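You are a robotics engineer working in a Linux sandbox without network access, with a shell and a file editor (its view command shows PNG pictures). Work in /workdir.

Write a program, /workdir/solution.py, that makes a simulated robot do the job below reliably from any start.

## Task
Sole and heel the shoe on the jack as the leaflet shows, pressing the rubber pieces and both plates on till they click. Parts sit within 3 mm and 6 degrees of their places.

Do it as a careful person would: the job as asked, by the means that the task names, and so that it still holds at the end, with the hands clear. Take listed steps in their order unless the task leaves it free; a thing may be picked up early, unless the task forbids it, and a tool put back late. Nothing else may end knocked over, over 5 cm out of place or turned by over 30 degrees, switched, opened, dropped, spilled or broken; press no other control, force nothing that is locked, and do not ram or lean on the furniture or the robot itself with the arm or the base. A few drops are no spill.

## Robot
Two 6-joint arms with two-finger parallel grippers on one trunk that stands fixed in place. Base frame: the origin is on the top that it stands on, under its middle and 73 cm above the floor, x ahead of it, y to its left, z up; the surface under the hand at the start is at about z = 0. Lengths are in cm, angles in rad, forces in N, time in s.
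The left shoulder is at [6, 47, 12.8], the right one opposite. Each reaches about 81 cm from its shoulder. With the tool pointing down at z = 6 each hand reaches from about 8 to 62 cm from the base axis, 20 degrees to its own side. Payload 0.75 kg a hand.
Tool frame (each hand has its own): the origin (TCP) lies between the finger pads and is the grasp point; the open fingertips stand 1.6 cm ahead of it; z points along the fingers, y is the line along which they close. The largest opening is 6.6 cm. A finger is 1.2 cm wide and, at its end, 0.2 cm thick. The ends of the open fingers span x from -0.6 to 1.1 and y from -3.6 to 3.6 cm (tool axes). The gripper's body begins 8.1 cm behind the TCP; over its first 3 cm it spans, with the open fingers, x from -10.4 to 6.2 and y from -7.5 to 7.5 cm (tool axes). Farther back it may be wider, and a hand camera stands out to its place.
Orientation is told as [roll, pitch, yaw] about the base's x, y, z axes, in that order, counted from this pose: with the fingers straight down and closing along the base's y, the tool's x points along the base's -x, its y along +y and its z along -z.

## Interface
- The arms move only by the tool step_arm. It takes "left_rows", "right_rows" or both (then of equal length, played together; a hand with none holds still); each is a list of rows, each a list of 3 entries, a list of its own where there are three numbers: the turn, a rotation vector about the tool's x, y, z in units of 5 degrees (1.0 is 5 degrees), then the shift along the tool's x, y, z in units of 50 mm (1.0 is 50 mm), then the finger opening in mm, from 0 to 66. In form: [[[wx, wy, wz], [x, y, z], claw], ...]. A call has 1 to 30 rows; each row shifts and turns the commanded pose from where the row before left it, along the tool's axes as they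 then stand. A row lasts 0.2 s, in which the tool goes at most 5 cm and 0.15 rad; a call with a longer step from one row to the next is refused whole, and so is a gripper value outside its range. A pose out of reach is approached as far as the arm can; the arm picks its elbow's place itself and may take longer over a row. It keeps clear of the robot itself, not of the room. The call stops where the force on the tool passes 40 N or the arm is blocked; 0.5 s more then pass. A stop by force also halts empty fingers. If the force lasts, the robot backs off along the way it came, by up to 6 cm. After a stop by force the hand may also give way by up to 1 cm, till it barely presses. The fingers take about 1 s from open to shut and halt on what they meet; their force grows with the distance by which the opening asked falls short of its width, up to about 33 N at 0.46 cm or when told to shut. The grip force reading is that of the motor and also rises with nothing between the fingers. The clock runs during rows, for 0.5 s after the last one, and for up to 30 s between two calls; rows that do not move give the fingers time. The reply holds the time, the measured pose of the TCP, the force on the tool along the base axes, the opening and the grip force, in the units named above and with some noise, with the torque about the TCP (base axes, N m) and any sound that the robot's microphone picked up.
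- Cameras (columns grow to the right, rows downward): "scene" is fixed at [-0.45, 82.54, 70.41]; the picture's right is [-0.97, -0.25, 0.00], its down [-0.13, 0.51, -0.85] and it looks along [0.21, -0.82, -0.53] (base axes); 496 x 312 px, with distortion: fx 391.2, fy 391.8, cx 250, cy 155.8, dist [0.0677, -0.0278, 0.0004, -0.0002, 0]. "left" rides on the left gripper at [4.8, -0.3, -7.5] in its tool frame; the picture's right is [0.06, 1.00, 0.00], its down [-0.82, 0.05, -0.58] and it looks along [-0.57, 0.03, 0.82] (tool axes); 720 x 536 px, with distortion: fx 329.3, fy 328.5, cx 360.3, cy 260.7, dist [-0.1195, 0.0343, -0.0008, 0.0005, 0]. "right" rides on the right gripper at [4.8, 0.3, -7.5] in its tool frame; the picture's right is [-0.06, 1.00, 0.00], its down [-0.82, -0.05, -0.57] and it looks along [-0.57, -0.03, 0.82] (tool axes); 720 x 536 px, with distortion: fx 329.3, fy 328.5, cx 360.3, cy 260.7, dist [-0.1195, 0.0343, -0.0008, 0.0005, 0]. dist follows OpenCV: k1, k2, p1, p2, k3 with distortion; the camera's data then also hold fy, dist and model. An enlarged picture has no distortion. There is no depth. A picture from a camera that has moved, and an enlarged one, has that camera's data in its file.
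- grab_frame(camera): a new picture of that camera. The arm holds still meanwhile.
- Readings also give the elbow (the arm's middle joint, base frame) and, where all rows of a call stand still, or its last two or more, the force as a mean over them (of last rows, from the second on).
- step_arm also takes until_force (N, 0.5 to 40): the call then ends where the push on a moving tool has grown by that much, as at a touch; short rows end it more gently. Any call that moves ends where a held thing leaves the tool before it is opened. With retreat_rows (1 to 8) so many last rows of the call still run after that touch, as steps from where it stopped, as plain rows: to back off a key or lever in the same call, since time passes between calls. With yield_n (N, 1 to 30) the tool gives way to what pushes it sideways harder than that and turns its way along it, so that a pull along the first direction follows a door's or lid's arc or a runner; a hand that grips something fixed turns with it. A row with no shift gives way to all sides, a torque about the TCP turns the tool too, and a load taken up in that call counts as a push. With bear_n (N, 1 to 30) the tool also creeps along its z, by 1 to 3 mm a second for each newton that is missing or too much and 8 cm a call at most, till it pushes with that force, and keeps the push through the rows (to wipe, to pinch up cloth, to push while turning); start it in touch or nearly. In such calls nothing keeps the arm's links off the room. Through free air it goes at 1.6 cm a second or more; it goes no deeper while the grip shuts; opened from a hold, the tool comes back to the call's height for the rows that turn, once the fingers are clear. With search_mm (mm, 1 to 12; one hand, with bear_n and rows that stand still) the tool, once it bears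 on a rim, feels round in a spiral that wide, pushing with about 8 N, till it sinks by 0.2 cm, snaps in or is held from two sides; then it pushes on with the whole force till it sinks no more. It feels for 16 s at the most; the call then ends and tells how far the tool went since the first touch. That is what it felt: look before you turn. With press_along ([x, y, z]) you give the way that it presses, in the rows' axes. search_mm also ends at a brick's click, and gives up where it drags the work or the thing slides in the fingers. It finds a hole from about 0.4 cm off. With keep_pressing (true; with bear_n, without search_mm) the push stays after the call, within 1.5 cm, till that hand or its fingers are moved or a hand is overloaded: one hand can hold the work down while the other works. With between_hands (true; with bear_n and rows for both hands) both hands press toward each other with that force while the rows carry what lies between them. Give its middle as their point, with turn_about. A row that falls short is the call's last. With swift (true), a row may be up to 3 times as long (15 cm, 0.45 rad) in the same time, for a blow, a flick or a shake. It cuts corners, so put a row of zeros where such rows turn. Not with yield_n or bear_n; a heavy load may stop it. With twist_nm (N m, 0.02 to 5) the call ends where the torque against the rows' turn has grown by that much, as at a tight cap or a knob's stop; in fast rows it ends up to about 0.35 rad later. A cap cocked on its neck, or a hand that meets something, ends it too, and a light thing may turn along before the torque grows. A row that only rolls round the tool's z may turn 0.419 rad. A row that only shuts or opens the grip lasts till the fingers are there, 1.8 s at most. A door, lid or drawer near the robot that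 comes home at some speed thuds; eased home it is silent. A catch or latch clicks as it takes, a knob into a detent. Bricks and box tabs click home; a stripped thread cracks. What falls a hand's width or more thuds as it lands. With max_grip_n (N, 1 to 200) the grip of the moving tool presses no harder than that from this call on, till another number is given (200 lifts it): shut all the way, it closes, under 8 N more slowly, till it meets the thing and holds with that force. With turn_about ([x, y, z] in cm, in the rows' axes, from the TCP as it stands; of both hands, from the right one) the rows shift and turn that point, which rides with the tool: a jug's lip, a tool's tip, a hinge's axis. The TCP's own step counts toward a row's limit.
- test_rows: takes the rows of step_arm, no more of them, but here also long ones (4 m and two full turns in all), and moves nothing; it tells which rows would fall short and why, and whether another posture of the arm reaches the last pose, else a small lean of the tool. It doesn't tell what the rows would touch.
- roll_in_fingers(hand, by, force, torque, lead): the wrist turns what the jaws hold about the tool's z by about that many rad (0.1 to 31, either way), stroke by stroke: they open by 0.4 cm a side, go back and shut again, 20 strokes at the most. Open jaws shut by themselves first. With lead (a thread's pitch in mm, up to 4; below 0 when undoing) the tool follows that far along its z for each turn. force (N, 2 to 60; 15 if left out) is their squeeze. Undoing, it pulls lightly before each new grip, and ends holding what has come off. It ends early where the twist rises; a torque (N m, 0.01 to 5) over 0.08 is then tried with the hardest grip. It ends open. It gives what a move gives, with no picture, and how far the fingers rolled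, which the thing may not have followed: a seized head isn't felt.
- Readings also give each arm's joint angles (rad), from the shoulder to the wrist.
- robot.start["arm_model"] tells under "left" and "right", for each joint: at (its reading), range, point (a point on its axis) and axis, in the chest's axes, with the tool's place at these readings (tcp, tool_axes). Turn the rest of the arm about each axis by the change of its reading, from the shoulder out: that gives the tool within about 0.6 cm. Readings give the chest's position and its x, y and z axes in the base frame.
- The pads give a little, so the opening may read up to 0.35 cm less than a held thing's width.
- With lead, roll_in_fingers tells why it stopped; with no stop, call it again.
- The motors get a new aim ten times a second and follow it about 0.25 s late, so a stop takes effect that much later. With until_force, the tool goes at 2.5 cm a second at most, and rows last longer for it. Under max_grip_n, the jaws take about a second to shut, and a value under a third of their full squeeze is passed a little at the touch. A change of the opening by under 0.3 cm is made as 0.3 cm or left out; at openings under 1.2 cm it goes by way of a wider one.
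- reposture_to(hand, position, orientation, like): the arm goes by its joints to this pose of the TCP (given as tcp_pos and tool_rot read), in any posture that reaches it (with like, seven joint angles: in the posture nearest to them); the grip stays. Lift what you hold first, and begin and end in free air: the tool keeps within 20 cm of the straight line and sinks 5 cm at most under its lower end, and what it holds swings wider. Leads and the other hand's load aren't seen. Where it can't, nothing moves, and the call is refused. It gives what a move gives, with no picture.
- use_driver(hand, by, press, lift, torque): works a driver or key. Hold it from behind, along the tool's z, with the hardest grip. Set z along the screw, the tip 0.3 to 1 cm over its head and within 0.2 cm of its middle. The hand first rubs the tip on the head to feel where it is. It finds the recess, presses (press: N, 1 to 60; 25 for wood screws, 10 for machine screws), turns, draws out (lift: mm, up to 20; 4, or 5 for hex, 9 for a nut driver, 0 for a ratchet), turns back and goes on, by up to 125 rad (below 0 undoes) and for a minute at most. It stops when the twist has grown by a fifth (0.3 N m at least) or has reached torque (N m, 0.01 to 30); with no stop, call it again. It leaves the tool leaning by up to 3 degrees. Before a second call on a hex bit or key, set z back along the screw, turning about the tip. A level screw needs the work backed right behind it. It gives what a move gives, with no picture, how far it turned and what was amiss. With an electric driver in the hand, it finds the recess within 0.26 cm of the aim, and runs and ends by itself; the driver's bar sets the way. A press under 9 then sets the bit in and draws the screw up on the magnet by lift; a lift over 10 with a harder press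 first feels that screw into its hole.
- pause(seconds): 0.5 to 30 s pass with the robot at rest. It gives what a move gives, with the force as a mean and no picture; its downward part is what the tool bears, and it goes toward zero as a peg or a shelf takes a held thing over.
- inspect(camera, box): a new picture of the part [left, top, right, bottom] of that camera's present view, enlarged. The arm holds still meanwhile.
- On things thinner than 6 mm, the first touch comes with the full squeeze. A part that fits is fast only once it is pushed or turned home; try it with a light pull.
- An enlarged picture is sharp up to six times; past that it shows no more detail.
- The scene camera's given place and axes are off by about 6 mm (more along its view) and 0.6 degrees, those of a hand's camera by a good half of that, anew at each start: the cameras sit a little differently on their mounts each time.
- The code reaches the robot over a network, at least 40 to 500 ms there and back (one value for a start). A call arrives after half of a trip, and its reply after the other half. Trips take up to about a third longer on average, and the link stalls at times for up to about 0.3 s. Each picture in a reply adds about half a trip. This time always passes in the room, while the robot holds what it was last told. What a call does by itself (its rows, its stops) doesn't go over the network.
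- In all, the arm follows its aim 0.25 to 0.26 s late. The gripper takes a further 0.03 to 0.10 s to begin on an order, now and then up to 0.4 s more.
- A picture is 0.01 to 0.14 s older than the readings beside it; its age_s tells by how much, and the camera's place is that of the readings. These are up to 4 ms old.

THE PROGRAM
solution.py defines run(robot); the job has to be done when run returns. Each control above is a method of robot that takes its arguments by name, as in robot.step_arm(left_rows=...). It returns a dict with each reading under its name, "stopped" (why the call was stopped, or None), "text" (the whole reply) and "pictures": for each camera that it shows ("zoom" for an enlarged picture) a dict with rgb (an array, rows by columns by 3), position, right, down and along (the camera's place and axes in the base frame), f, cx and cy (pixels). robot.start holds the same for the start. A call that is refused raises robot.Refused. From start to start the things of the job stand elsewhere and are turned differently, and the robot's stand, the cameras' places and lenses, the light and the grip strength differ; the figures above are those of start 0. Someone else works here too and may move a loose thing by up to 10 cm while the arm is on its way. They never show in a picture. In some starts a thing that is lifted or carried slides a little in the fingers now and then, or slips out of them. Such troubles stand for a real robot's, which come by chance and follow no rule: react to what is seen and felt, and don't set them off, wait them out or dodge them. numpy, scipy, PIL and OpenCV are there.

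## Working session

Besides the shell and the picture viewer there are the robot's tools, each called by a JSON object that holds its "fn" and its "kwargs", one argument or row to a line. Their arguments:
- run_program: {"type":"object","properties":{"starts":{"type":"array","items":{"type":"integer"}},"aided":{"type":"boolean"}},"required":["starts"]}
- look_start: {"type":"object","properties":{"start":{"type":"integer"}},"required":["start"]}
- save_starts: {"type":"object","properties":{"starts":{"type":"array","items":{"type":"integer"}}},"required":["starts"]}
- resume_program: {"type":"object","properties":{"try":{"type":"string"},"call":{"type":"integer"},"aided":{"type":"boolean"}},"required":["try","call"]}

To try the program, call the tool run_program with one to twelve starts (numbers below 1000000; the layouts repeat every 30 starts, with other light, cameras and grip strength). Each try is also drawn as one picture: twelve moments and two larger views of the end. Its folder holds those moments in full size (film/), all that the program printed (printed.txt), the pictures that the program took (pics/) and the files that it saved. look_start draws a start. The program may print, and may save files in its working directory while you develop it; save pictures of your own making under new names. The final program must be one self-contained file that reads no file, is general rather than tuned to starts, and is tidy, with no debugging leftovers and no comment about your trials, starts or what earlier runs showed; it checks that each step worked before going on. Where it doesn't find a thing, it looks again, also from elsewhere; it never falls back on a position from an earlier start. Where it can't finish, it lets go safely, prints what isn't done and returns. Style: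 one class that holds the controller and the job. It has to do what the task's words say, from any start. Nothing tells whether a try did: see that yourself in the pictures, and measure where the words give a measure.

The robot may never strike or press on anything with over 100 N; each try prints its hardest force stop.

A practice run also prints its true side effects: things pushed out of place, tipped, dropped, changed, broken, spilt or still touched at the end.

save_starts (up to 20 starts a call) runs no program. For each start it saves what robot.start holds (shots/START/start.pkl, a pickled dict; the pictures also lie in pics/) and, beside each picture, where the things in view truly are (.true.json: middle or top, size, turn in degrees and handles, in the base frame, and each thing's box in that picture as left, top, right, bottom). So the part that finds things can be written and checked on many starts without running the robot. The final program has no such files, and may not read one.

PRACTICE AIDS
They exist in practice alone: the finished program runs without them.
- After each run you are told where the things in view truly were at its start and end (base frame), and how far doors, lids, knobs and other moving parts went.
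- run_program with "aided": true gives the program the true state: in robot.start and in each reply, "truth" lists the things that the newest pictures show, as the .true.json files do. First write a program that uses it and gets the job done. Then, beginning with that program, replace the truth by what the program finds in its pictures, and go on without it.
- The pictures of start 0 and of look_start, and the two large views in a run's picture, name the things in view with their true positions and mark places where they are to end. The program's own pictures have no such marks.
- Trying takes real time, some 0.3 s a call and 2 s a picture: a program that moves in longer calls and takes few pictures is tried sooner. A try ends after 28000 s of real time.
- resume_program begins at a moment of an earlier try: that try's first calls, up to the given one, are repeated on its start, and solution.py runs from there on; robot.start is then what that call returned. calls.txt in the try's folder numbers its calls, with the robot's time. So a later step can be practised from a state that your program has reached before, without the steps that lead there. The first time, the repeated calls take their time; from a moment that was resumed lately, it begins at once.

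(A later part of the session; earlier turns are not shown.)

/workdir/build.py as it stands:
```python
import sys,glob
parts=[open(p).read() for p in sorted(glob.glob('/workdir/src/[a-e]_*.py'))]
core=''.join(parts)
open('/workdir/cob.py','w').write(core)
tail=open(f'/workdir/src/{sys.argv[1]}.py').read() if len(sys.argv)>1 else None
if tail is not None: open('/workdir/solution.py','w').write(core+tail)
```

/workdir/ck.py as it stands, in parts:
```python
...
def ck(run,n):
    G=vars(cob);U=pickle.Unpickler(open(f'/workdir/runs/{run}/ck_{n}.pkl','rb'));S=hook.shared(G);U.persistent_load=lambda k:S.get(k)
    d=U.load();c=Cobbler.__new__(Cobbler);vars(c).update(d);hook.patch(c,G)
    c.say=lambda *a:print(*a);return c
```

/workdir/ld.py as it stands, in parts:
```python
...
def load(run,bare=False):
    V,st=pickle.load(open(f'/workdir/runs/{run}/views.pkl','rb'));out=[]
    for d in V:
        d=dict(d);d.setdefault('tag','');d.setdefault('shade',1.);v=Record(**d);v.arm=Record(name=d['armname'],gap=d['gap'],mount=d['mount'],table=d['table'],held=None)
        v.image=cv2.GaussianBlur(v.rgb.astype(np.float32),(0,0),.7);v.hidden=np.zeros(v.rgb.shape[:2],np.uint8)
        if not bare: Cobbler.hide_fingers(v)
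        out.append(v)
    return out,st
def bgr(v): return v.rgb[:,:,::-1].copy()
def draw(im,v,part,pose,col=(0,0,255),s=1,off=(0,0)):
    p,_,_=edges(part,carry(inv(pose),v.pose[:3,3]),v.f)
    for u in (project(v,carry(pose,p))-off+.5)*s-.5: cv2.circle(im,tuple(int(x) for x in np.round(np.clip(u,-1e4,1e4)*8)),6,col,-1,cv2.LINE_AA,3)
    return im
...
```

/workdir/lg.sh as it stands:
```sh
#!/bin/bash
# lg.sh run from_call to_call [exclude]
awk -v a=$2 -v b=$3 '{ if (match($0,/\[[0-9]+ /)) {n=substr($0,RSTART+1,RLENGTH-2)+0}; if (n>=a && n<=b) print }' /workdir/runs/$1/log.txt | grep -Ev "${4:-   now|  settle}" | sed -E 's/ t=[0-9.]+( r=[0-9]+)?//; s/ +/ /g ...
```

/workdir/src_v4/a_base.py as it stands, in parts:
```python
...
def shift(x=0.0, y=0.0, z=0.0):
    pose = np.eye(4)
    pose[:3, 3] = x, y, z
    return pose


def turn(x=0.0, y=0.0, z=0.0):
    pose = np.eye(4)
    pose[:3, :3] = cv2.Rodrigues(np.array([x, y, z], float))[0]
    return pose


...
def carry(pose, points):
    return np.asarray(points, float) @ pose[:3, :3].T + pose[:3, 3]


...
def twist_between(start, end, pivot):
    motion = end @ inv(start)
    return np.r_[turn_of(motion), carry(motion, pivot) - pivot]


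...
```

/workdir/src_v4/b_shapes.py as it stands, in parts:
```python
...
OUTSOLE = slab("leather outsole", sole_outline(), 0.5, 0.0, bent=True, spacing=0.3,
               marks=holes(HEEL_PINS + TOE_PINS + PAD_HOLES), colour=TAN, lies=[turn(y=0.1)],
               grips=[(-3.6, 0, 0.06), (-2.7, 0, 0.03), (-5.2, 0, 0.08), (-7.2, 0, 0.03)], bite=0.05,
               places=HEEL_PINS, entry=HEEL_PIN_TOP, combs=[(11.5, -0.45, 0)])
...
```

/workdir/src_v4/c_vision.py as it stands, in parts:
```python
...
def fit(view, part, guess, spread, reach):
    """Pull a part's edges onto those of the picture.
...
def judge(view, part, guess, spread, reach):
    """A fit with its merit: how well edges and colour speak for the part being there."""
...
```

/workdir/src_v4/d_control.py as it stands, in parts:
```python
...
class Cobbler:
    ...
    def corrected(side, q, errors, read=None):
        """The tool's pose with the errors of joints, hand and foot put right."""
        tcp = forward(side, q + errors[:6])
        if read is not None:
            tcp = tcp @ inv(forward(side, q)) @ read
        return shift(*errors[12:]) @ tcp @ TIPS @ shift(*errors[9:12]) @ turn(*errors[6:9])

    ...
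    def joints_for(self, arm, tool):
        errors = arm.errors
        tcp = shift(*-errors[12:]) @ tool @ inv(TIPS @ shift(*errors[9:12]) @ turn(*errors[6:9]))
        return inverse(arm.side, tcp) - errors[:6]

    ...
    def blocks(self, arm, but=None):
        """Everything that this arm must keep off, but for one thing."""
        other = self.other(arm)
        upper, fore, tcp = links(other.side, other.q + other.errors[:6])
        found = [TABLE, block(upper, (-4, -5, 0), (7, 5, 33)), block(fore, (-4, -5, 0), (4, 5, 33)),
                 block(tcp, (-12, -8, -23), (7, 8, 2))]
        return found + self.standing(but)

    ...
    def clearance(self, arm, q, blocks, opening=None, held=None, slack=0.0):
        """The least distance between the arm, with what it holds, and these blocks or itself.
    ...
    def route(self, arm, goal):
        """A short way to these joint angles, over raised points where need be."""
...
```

View /workdir/v/a.png

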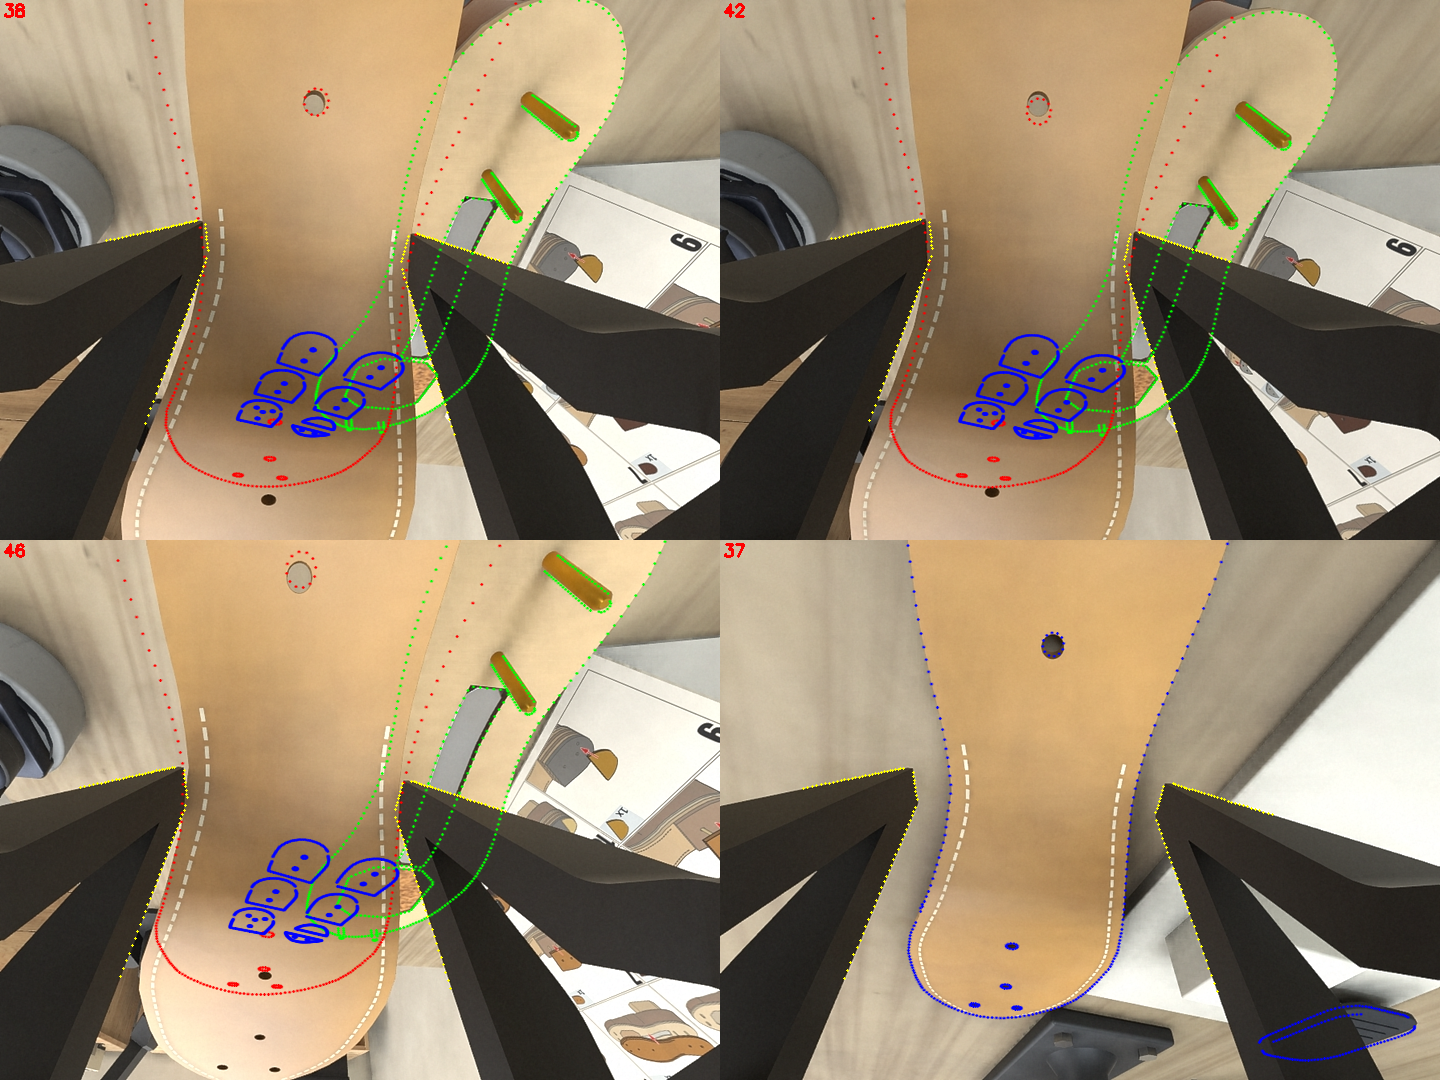

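```bash
cd /workdir; python build.py; cat > an_droop.py <<'E'
from ld import *
V,st=load('025_start1')
for n in (38,42,46):
    v=V[n];own=Record(**{**vars(v),'pose':v.mount});pose=v.held[1];out=[]
    for droop in np.arange(-1.1,.2,.05):
        for sx in(-.6,0,.6):
            r=judge(own,OUTSOLE,shift(sx)@turn(y=droop)@pose,[0.02,0.06,0.05,0.3,0.05,0.15],.25)
            out.append((r.merit,r.support,r.seen,r.colour,droop,sx,twist_between(pose,r.pose,np.zeros(3))))
    for o in sorted(out,key=lambda o:-o[0])[:4]: print(n,np.round(o[:6],2),o[6])
E
python an_droop.py; grep -h -A3 "gripped 5\.[3-9]" runs/02*/log.txt runs/01*/log.txt | grep -E "gripped|hold" | cut -c1-140 | head -40
```

```text
38 [ 0.24  0.29  0.71  0.71  0.15 -0.6 ] [-0.017  0.162  0.002 -0.72   0.045 -0.058]
38 [0.21 0.26 0.68 0.66 0.15 0.6 ] [-0.01   0.148 -0.002  0.611  0.012 -0.019]
38 [0.2  0.24 0.69 0.69 0.15 0.  ] [ 0.004  0.146 -0.009  0.064 -0.04  -0.001]
38 [0.19 0.23 0.67 0.74 0.1  0.6 ] [-0.021  0.11   0.008  0.555  0.062 -0.146]
42 [ 0.24  0.29  0.72  0.62  0.15 -0.6 ] [ 0.     0.17   0.004 -0.672  0.037 -0.149]
42 [0.21 0.26 0.7  0.66 0.15 0.  ] [-0.025  0.154 -0.013 -0.213  0.011  0.016]
42 [0.2  0.25 0.68 0.66 0.1  0.6 ] [-0.007  0.126  0.012  0.661  0.073 -0.207]
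42 [0.17 0.21 0.68 0.64 0.15 0.6 ] [ 0.006  0.128 -0.01   0.724 -0.029  0.235]
46 [ 0.59  0.88  0.49  0.65 -0.3   0.  ] [ 0.002 -0.319  0.001 -0.169  0.023  0.167]
46 [ 0.59  0.88  0.49  0.65 -0.35  0.6 ] [ 0.002 -0.319  0.001 -0.167  0.023  0.167]
46 [ 0.59  0.87  0.49  0.65 -0.35  0.  ] [ 0.002 -0.319  0.001 -0.175  0.024  0.168]
46 [ 0.58  0.86  0.49  0.65 -0.3  -0.6 ] [ 0.001 -0.318  0.001 -0.2    0.023  0.171]
[146 t=279 r=377] gripped 5.98 6.0885279696832395 [ 0.001  0.     0.002 -0.021  0.021  0.04 ] [ 0.6 -2.5  6.9]
[149 t=286 r=393] hold 36 sup 0.27 seen 0.87 miss [-0.01   0.087 -0.008  0.419  0.047 -0.073] taken [-0.011  0.083 -0.004  0.196  0.022  0.1
[152 t=292 r=404] hold 37 sup 0.32 seen 0.93 miss [ 0.141  0.063 -0.094  0.291  0.179  0.229] taken [ 0.121  0.062 -0.081  0.292  0.129  0.1
[185 t=341 r=508] gripped 5.85 5.935582099148708 [ 0.    -0.     0.002 -0.003  0.005  0.031] [ 0.4 -1.4  4.9]
[188 t=346 r=517] hold 45 sup 0.84 seen 0.68 miss [-0.012 -0.101 -0.008  0.093 -0.004  0.241] taken [-0.01  -0.079 -0.007  0.109  0.001  0.1
[191 t=350 r=524] hold 46 sup 0.84 seen 0.68 miss [-0.004 -0.022 -0.003 -0.016 -0.006  0.134] taken [-0.002 -0.01  -0.001 -0.004 -0.001  0.0
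[210 t=378 r=565] gripped 5.89 5.935582099148708 [-0.    -0.     0.     0.02  -0.002  0.019] [ 0.5 -0.1  4.6]
[213 t=384 r=574] hold 52 sup 0.86 seen 0.72 miss [ 0.003 -0.001  0.009 -0.191  0.012 -0.078] taken [ 0.001 -0.005  0.007 -0.191  0.01  -0.0
[216 t=388 r=582] hold 53 sup 0.90 seen 0.72 miss [-0.002 -0.    -0.001  0.001  0.001 -0.029] taken [-0.001 -0.    -0.    -0.002  0.001 -0.0
[239 t=420 r=632] gripped 5.89 5.935582099148708 [-0.003 -0.003  0.002  0.036 -0.054 -0.004] [-0.5  0.4  6.7]
[242 t=426 r=644] hold 59 sup 0.86 seen 0.70 miss [-0.013 -0.    -0.017 -0.222 -0.019 -0.073] taken [-0.008 -0.006 -0.014 -0.218 -0.017 -0.0
[244 t=429 r=649] hold 60 sup 0.82 seen 0.70 miss [-0.002  0.004  0.001  0.005  0.003 -0.016] taken [-0.001  0.002  0.001  0.003  0.002 -0.0
[158 t=305 r=418] gripped 5.62 5.606985190106636 [-0.01  -0.003  0.004 -0.007 -0.47   0.038] [-5.3  7.7 18.4]
[162 t=317 r=446] hold 39 sup 0.77 seen 0.44 miss [-0.011  0.005  0.035  0.121  0.125 -0.076] taken [-0.007  0.001  0.024  0.071  0.03  -0. 
[164 t=320 r=453] hold 40 sup 0.85 seen 0.44 miss [-0.008  0.008  0.015  0.038  0.137 -0.125] taken [-0.012  0.007  0.011 -0.013  0.098 -0.0
[195 t=364 r=531] gripped 5.82 5.935582099148708 [ 0.    0.   -0.    0.02 -0.01  0.02] [-0.1  0.4  6.1]
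[198 t=369 r=540] hold 49 sup 0.83 seen 0.72 miss [0.006 0.01  0.015 0.085 0.044 0.005] taken [0.002 0.011 0.013 0.081 0.041 0.012]
[201 t=373 r=547] hold 50 sup 0.88 seen 0.73 miss [-0.004 -0.02  -0.004  0.021 -0.002 -0.001] taken [-0.001 -0.01  -0.001  0.014 -0.001  0.0
[220 t=404 r=595] gripped 5.78 5.935582099148708 [-0.     0.001  0.     0.01  -0.02   0.03 ] [ 0.8 -0.1  7.9]
[182 t=343 r=119] gripped 5.55 5.604310444324263 [ 0.001 -0.004 -0.002 -0.003 -0.04   0.05 ] [ 4.4 -6.  10.8]
[202 t=371 r=155] gripped 5.55 5.604310444324263 [-0.     0.     0.     0.05  -0.001  0.02 ] [ 0.3 -0.1  5.4]
[226 t=404 r=200] gripped 5.54 5.604310444324263 [-0.001 -0.004  0.008  0.077  0.002  0.07 ] [-0.6  0.6  5.1]
[248 t=435 r=242] gripped 5.54 5.604310444324263 [ 0.002 -0.003 -0.001  0.082  0.001  0.041] [ 0.  -3.5  9.4]
[269 t=464 r=282] gripped 5.55 5.604310444324263 [ 0.001  0.002  0.     0.005 -0.03   0.069] [ 2.  -3.2 10.4]
[292 t=496 r=325] gripped 5.54 5.604310444324263 [-0.003  0.005 -0.001 -0.096 -0.088  0.069] [ 0.5 -2.6  7.5]
[310 t=522 r=360] gripped 5.54 5.604310444324263 [ 0.002 -0.002  0.001  0.045 -0.024  0.1  ] [-0.3  1.5  5.7]
[337 t=559 r=402] gripped 5.54 5.604310444324263 [-0.002  0.     0.     0.016 -0.026  0.069] [ 1.5 -2.3  6.9]
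[360 t=591 r=442] gripped 5.54 5.604310444324263 [-0.003 -0.001  0.     0.013 -0.043  0.06 ] [-1.  -0.2  8. ]
[381 t=620 r=482] gripped 5.55 5.604310444324263 [-0.001  0.001  0.     0.007 -0.012  0.09 ] [ 1.8 -2.1  9.1]
[402 t=649 r=526] gripped 5.54 5.604310444324263 [-0.     0.     0.    -0.011 -0.041  0.089] [ 2.  -4.9 11.8]
[422 t=676 r=565] gripped 5.54 5.604310444324263 [-0.002  0.003  0.    -0.054 -0.062 -0.01 ] [1.4 0.8 8.2]
[446 t=709 r=614] gripped 5.54 5.604310444324263 [ 0.    -0.    -0.    -0.001 -0.021  0.11 ] [ 2.2 -5.5  9.4]
[220 t=402 r=21] gripped 5.82 5.935582099148708 [ 0.001 -0.001  0.004 -0.002  0.     0.02 ] [ 0.6 -1.   9.3]
[235 t=427 r=58] gripped 5.86 5.935582099148708 [ 0.002  0.002  0.    -0.013  0.011  0.018] [ 0.5 -0.1  5.5]
[238 t=433 r=69] hold 7 sup 0.91 seen 0.87 [ 0.003 -0.006  0.029 -0.114  0.001  0.014]
[279 t=489 r=200] gripped 5.89 5.935582099148708 [ 0.     0.    -0.     0.02   0.011  0.03 ] [-0.1 -0.3  9.3]
[282 t=495 r=211] hold 19 sup 0.92 seen 0.87 [ 0.005 -0.005  0.034 -0.144  0.014  0.022]
[303 t=526 r=272] gripped 5.87 5.935582099148708 [-0.005 -0.003 -0.001 -0.002 -0.034  0.134] [-2.9 -1.2  2.3]
[306 t=532 r=288] hold 26 sup 0.88 seen 0.88 [ 0.005 -0.004  0.019 -0.103  0.006 -0.081]
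[328 t=565 r=357] gripped 5.38 5.935582099148708 [-0.003 -0.001  0.006 -0.008 -0.057  0.059] [-0.7 -0.1  8. ]
```

```bash
cd /workdir; cat ck.py; ./lg.sh 025_start1 179 184 "readgap|settle"; sed -n 179,184p runs/025_start1/calls.txt; ls runs/025_start1/film; cat > an_route.py <<'E'
from ck import *
c=ck('025_start1',168);V,st=load('025_start1')
th=c.things[2];arm=c.left;v=V[38]
print(V[37].things[2],V[37].q,v.q)
arm.held=Record(thing=th,part=OUTSOLE,pose=v.held[1]);th.pose=None;arm.gap=5.5
T=shift(z=3.3)@V[37].things[2]@inv(v.held[1]);arm.q=c.joints_for(arm,T)
c.right.q=np.r_[0.0, -0.45, 1.6, 0.0, 1.85,0]
way=[arm.q]+c.route(arm,v.q)
for a,b in zip(way,way[1:]):
    for q in np.linspace(a,b,7):
        P=c.corrected(-1,q,arm.errors);S=P@arm.held.pose
        print(q.round(2),'tool',P[:3,3].round(1),'toe',carry(S,(12.5,0,.7)).round(1),'heel',carry(S,(-12.5,0,-1)).round(1),'%.1f'%c.clearance(arm,q,c.blocks(arm),held=arm.held))
    print()
print(c.shoe[:3,3])
E
python an_route.py
```

```text
"""load a checkpoint offline"""
import pickle,numpy as np,cob,hook
from cob import *
def ck(run,n):
    G=vars(cob);U=pickle.Unpickler(open(f'/workdir/runs/{run}/ck_{n}.pkl','rb'));S=hook.shared(G);U.persistent_load=lambda k:S.get(k)
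    d=U.load();c=Cobbler.__new__(Cobbler);vars(c).update(d);hook.patch(c,G)
    c.say=lambda *a:print(*a);return c
[179] lower [ .002 -. -.001 .014 .025 .008] [ .4 -1.4 4.8]
[179] at part [ .002 -. -.001 .014 .025 .008] [ .4 -1.4 4.8]
[180] gripped 5.54 5.604 [-.002 -.001 .002 .013 -.023 .038] [ 1. -.5 5.6]
[181] route 3 .65
[183] hold 38 sup .32 seen .70 [-.014 .141 -.001 -.159 .228 -.017]
[183] HALT the leather outsole cannot be made out in the fingers
[184] route 4 .93
179 328.7 s step_arm
180 330.3 s step_arm
181 332.2 s step_arm
182 335.9 s step_arm
183 336.1 s inspect
184 340.6 s step_arm
00_0s.png
01_27s.png
02_54s.png
03_90s.png
04_135s.png
05_173s.png
06_217s.png
07_273s.png
08_341s.png
09_449s.png
10_555s.png
11_652s.pngTraceback (most recent call last):
  File "/workdir/an_route.py", line 2, in <module>
    c=ck('025_start1',168);V,st=load('025_start1')
                                ^^^^
NameError: name 'load' is not defined. Did you mean: 'lead'?
```

```bash
cd /workdir; sed -i 's/^from ck import \*/from ck import *\nfrom ld import load/' an_route.py; python an_route.py
```

```text
[[ 0.262  0.965  0.019 16.775]
 [-0.962  0.263 -0.067 28.455]
 [-0.07  -0.001  0.998  1.271]
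 [ 0.     0.     0.     1.   ]] [ 0.932 -0.459  2.717  0.105  0.721 -0.422] [ 1.147 -0.033  1.717  0.112  1.237 -0.415]
      route 3 0.94
[ 0.93 -0.5   2.67  0.1   0.81 -0.41] tool [16.  32.2  3.7] toe [20.1 16.4  4.4] heel [13.5 40.6  4.4] 1.1
[ 0.93 -0.53  2.57  0.09  0.94 -0.4 ] tool [16.7 31.3  6.7] toe [20.7 15.4  7.5] heel [14.1 39.6  7.5] 2.1
[ 0.93 -0.56  2.47  0.09  1.06 -0.39] tool [17.1 30.7  9.9] toe [21.1 14.8 10.7] heel [14.5 39.  10.7] 1.7
[ 0.93 -0.59  2.37  0.09  1.19 -0.39] tool [17.2 30.5 13.3] toe [21.2 14.6 14.1] heel [14.7 38.8 14.1] 1.6
[ 0.93 -0.62  2.27  0.09  1.32 -0.38] tool [17.1 30.7 16.8] toe [21.1 14.8 17.5] heel [14.6 39.  17.5] 3.1
[ 0.93 -0.64  2.17  0.08  1.45 -0.37] tool [16.7 31.3 20.2] toe [20.7 15.4 21. ] heel [14.2 39.6 21. ] 5.0
[ 0.93 -0.67  2.07  0.08  1.58 -0.36] tool [16.  32.2 23.7] toe [20.1 16.4 24.4] heel [13.5 40.6 24.4] 7.7

[ 0.93 -0.67  2.07  0.08  1.58 -0.36] tool [16.  32.2 23.7] toe [20.1 16.4 24.4] heel [13.5 40.6 24.4] 7.7
[ 0.97 -0.57  2.01  0.08  1.52 -0.37] tool [17.4 29.1 23.6] toe [20.7 13.1 24.5] heel [15.2 37.5 24.3] 8.5
[ 1.01 -0.46  1.95  0.09  1.46 -0.38] tool [18.5 25.8 23.3] toe [21.2  9.6 24.4] heel [16.7 34.3 23.9] 8.3
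[ 1.04 -0.35  1.89  0.1   1.41 -0.39] tool [19.5 22.3 22.6] toe [21.5  6.1 23.8] heel [18.  30.9 23.1] 7.6
[ 1.08 -0.25  1.84  0.1   1.35 -0.4 ] tool [20.2 18.8 21.5] toe [21.5  2.5 23. ] heel [19.  27.4 22. ] 6.8
[ 1.11 -0.14  1.78  0.11  1.29 -0.41] tool [20.6 15.2 20.2] toe [21.3 -1.  21.8] heel [19.8 23.9 20.5] 5.3
[ 1.15 -0.03  1.72  0.11  1.24 -0.42] tool [20.8 11.7 18.4] toe [20.9 -4.6 20.2] heel [20.4 20.4 18.7] 4.1

[27.756  4.862 13.294]
```

View /workdir/runs/025_start1/film/08_341s.png

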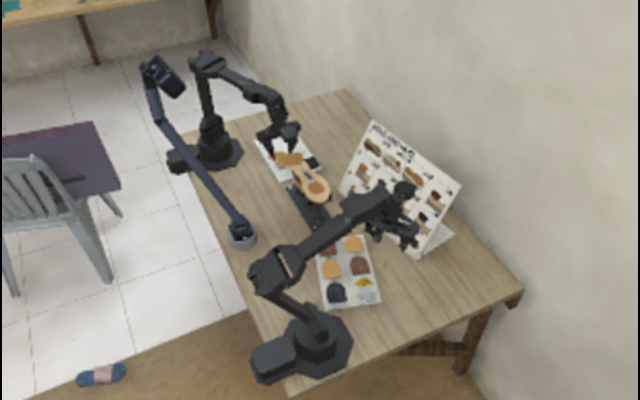

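```bash
cd /workdir; cat > an_droop.py <<'E'
from ld import *
V,st=load('025_start1');ims=[]
for n in (38,42):
    v=V[n];own=Record(**{**vars(v),'pose':v.mount});pose=v.held[1];out=[]
    for droop in np.arange(-1.1,.0,.1):
      for sz in(-.6,0,.6):
        for sx in(-1.5,0,1.5):
            r=fit(own,OUTSOLE,shift(sx,0,sz)@turn(y=droop)@pose,[0.05,0.1,0.05,0.6,0.1,0.6],.6)
            out.append((r.support,r.seen,droop,sx,twist_between(pose,r.pose,np.zeros(3)),r))
    out=sorted([o for o in out if o[1]>.1],key=lambda o:-o[0])
    for o in out[:4]: print(n,v.gap,np.round(o[:4],2),o[4])
    ims.append(draw(bgr(v),own,OUTSOLE,out[0][5].pose))
cv2.imwrite('v/a.png',np.hstack(ims))
E
python an_droop.py
```

```text
38 5.54 [ 0.85  0.21 -0.6   0.  ] [ 0.012 -0.457  0.003 -0.157  0.006 -0.027]
38 5.54 [ 0.83  0.21 -0.4   0.  ] [ 0.014 -0.456  0.003 -0.16   0.008 -0.027]
38 5.54 [ 0.83  0.21 -0.5   0.  ] [ 0.014 -0.456  0.004 -0.16   0.007 -0.028]
38 5.54 [ 0.83  0.21 -0.5   0.  ] [ 0.013 -0.456  0.003 -0.158  0.007 -0.027]
42 5.54 [ 0.83  0.23 -0.5   0.  ] [ 0.021 -0.411  0.008 -0.036  0.005  0.003]
42 5.54 [ 0.83  0.23 -0.6   0.  ] [ 0.021 -0.411  0.008 -0.035  0.005  0.003]
42 5.54 [ 0.83  0.23 -0.5   0.  ] [ 0.021 -0.411  0.008 -0.036  0.005  0.003]
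42 5.54 [ 0.83  0.23 -0.3   0.  ] [ 0.025 -0.41   0.008 -0.043  0.008  0.003]
```

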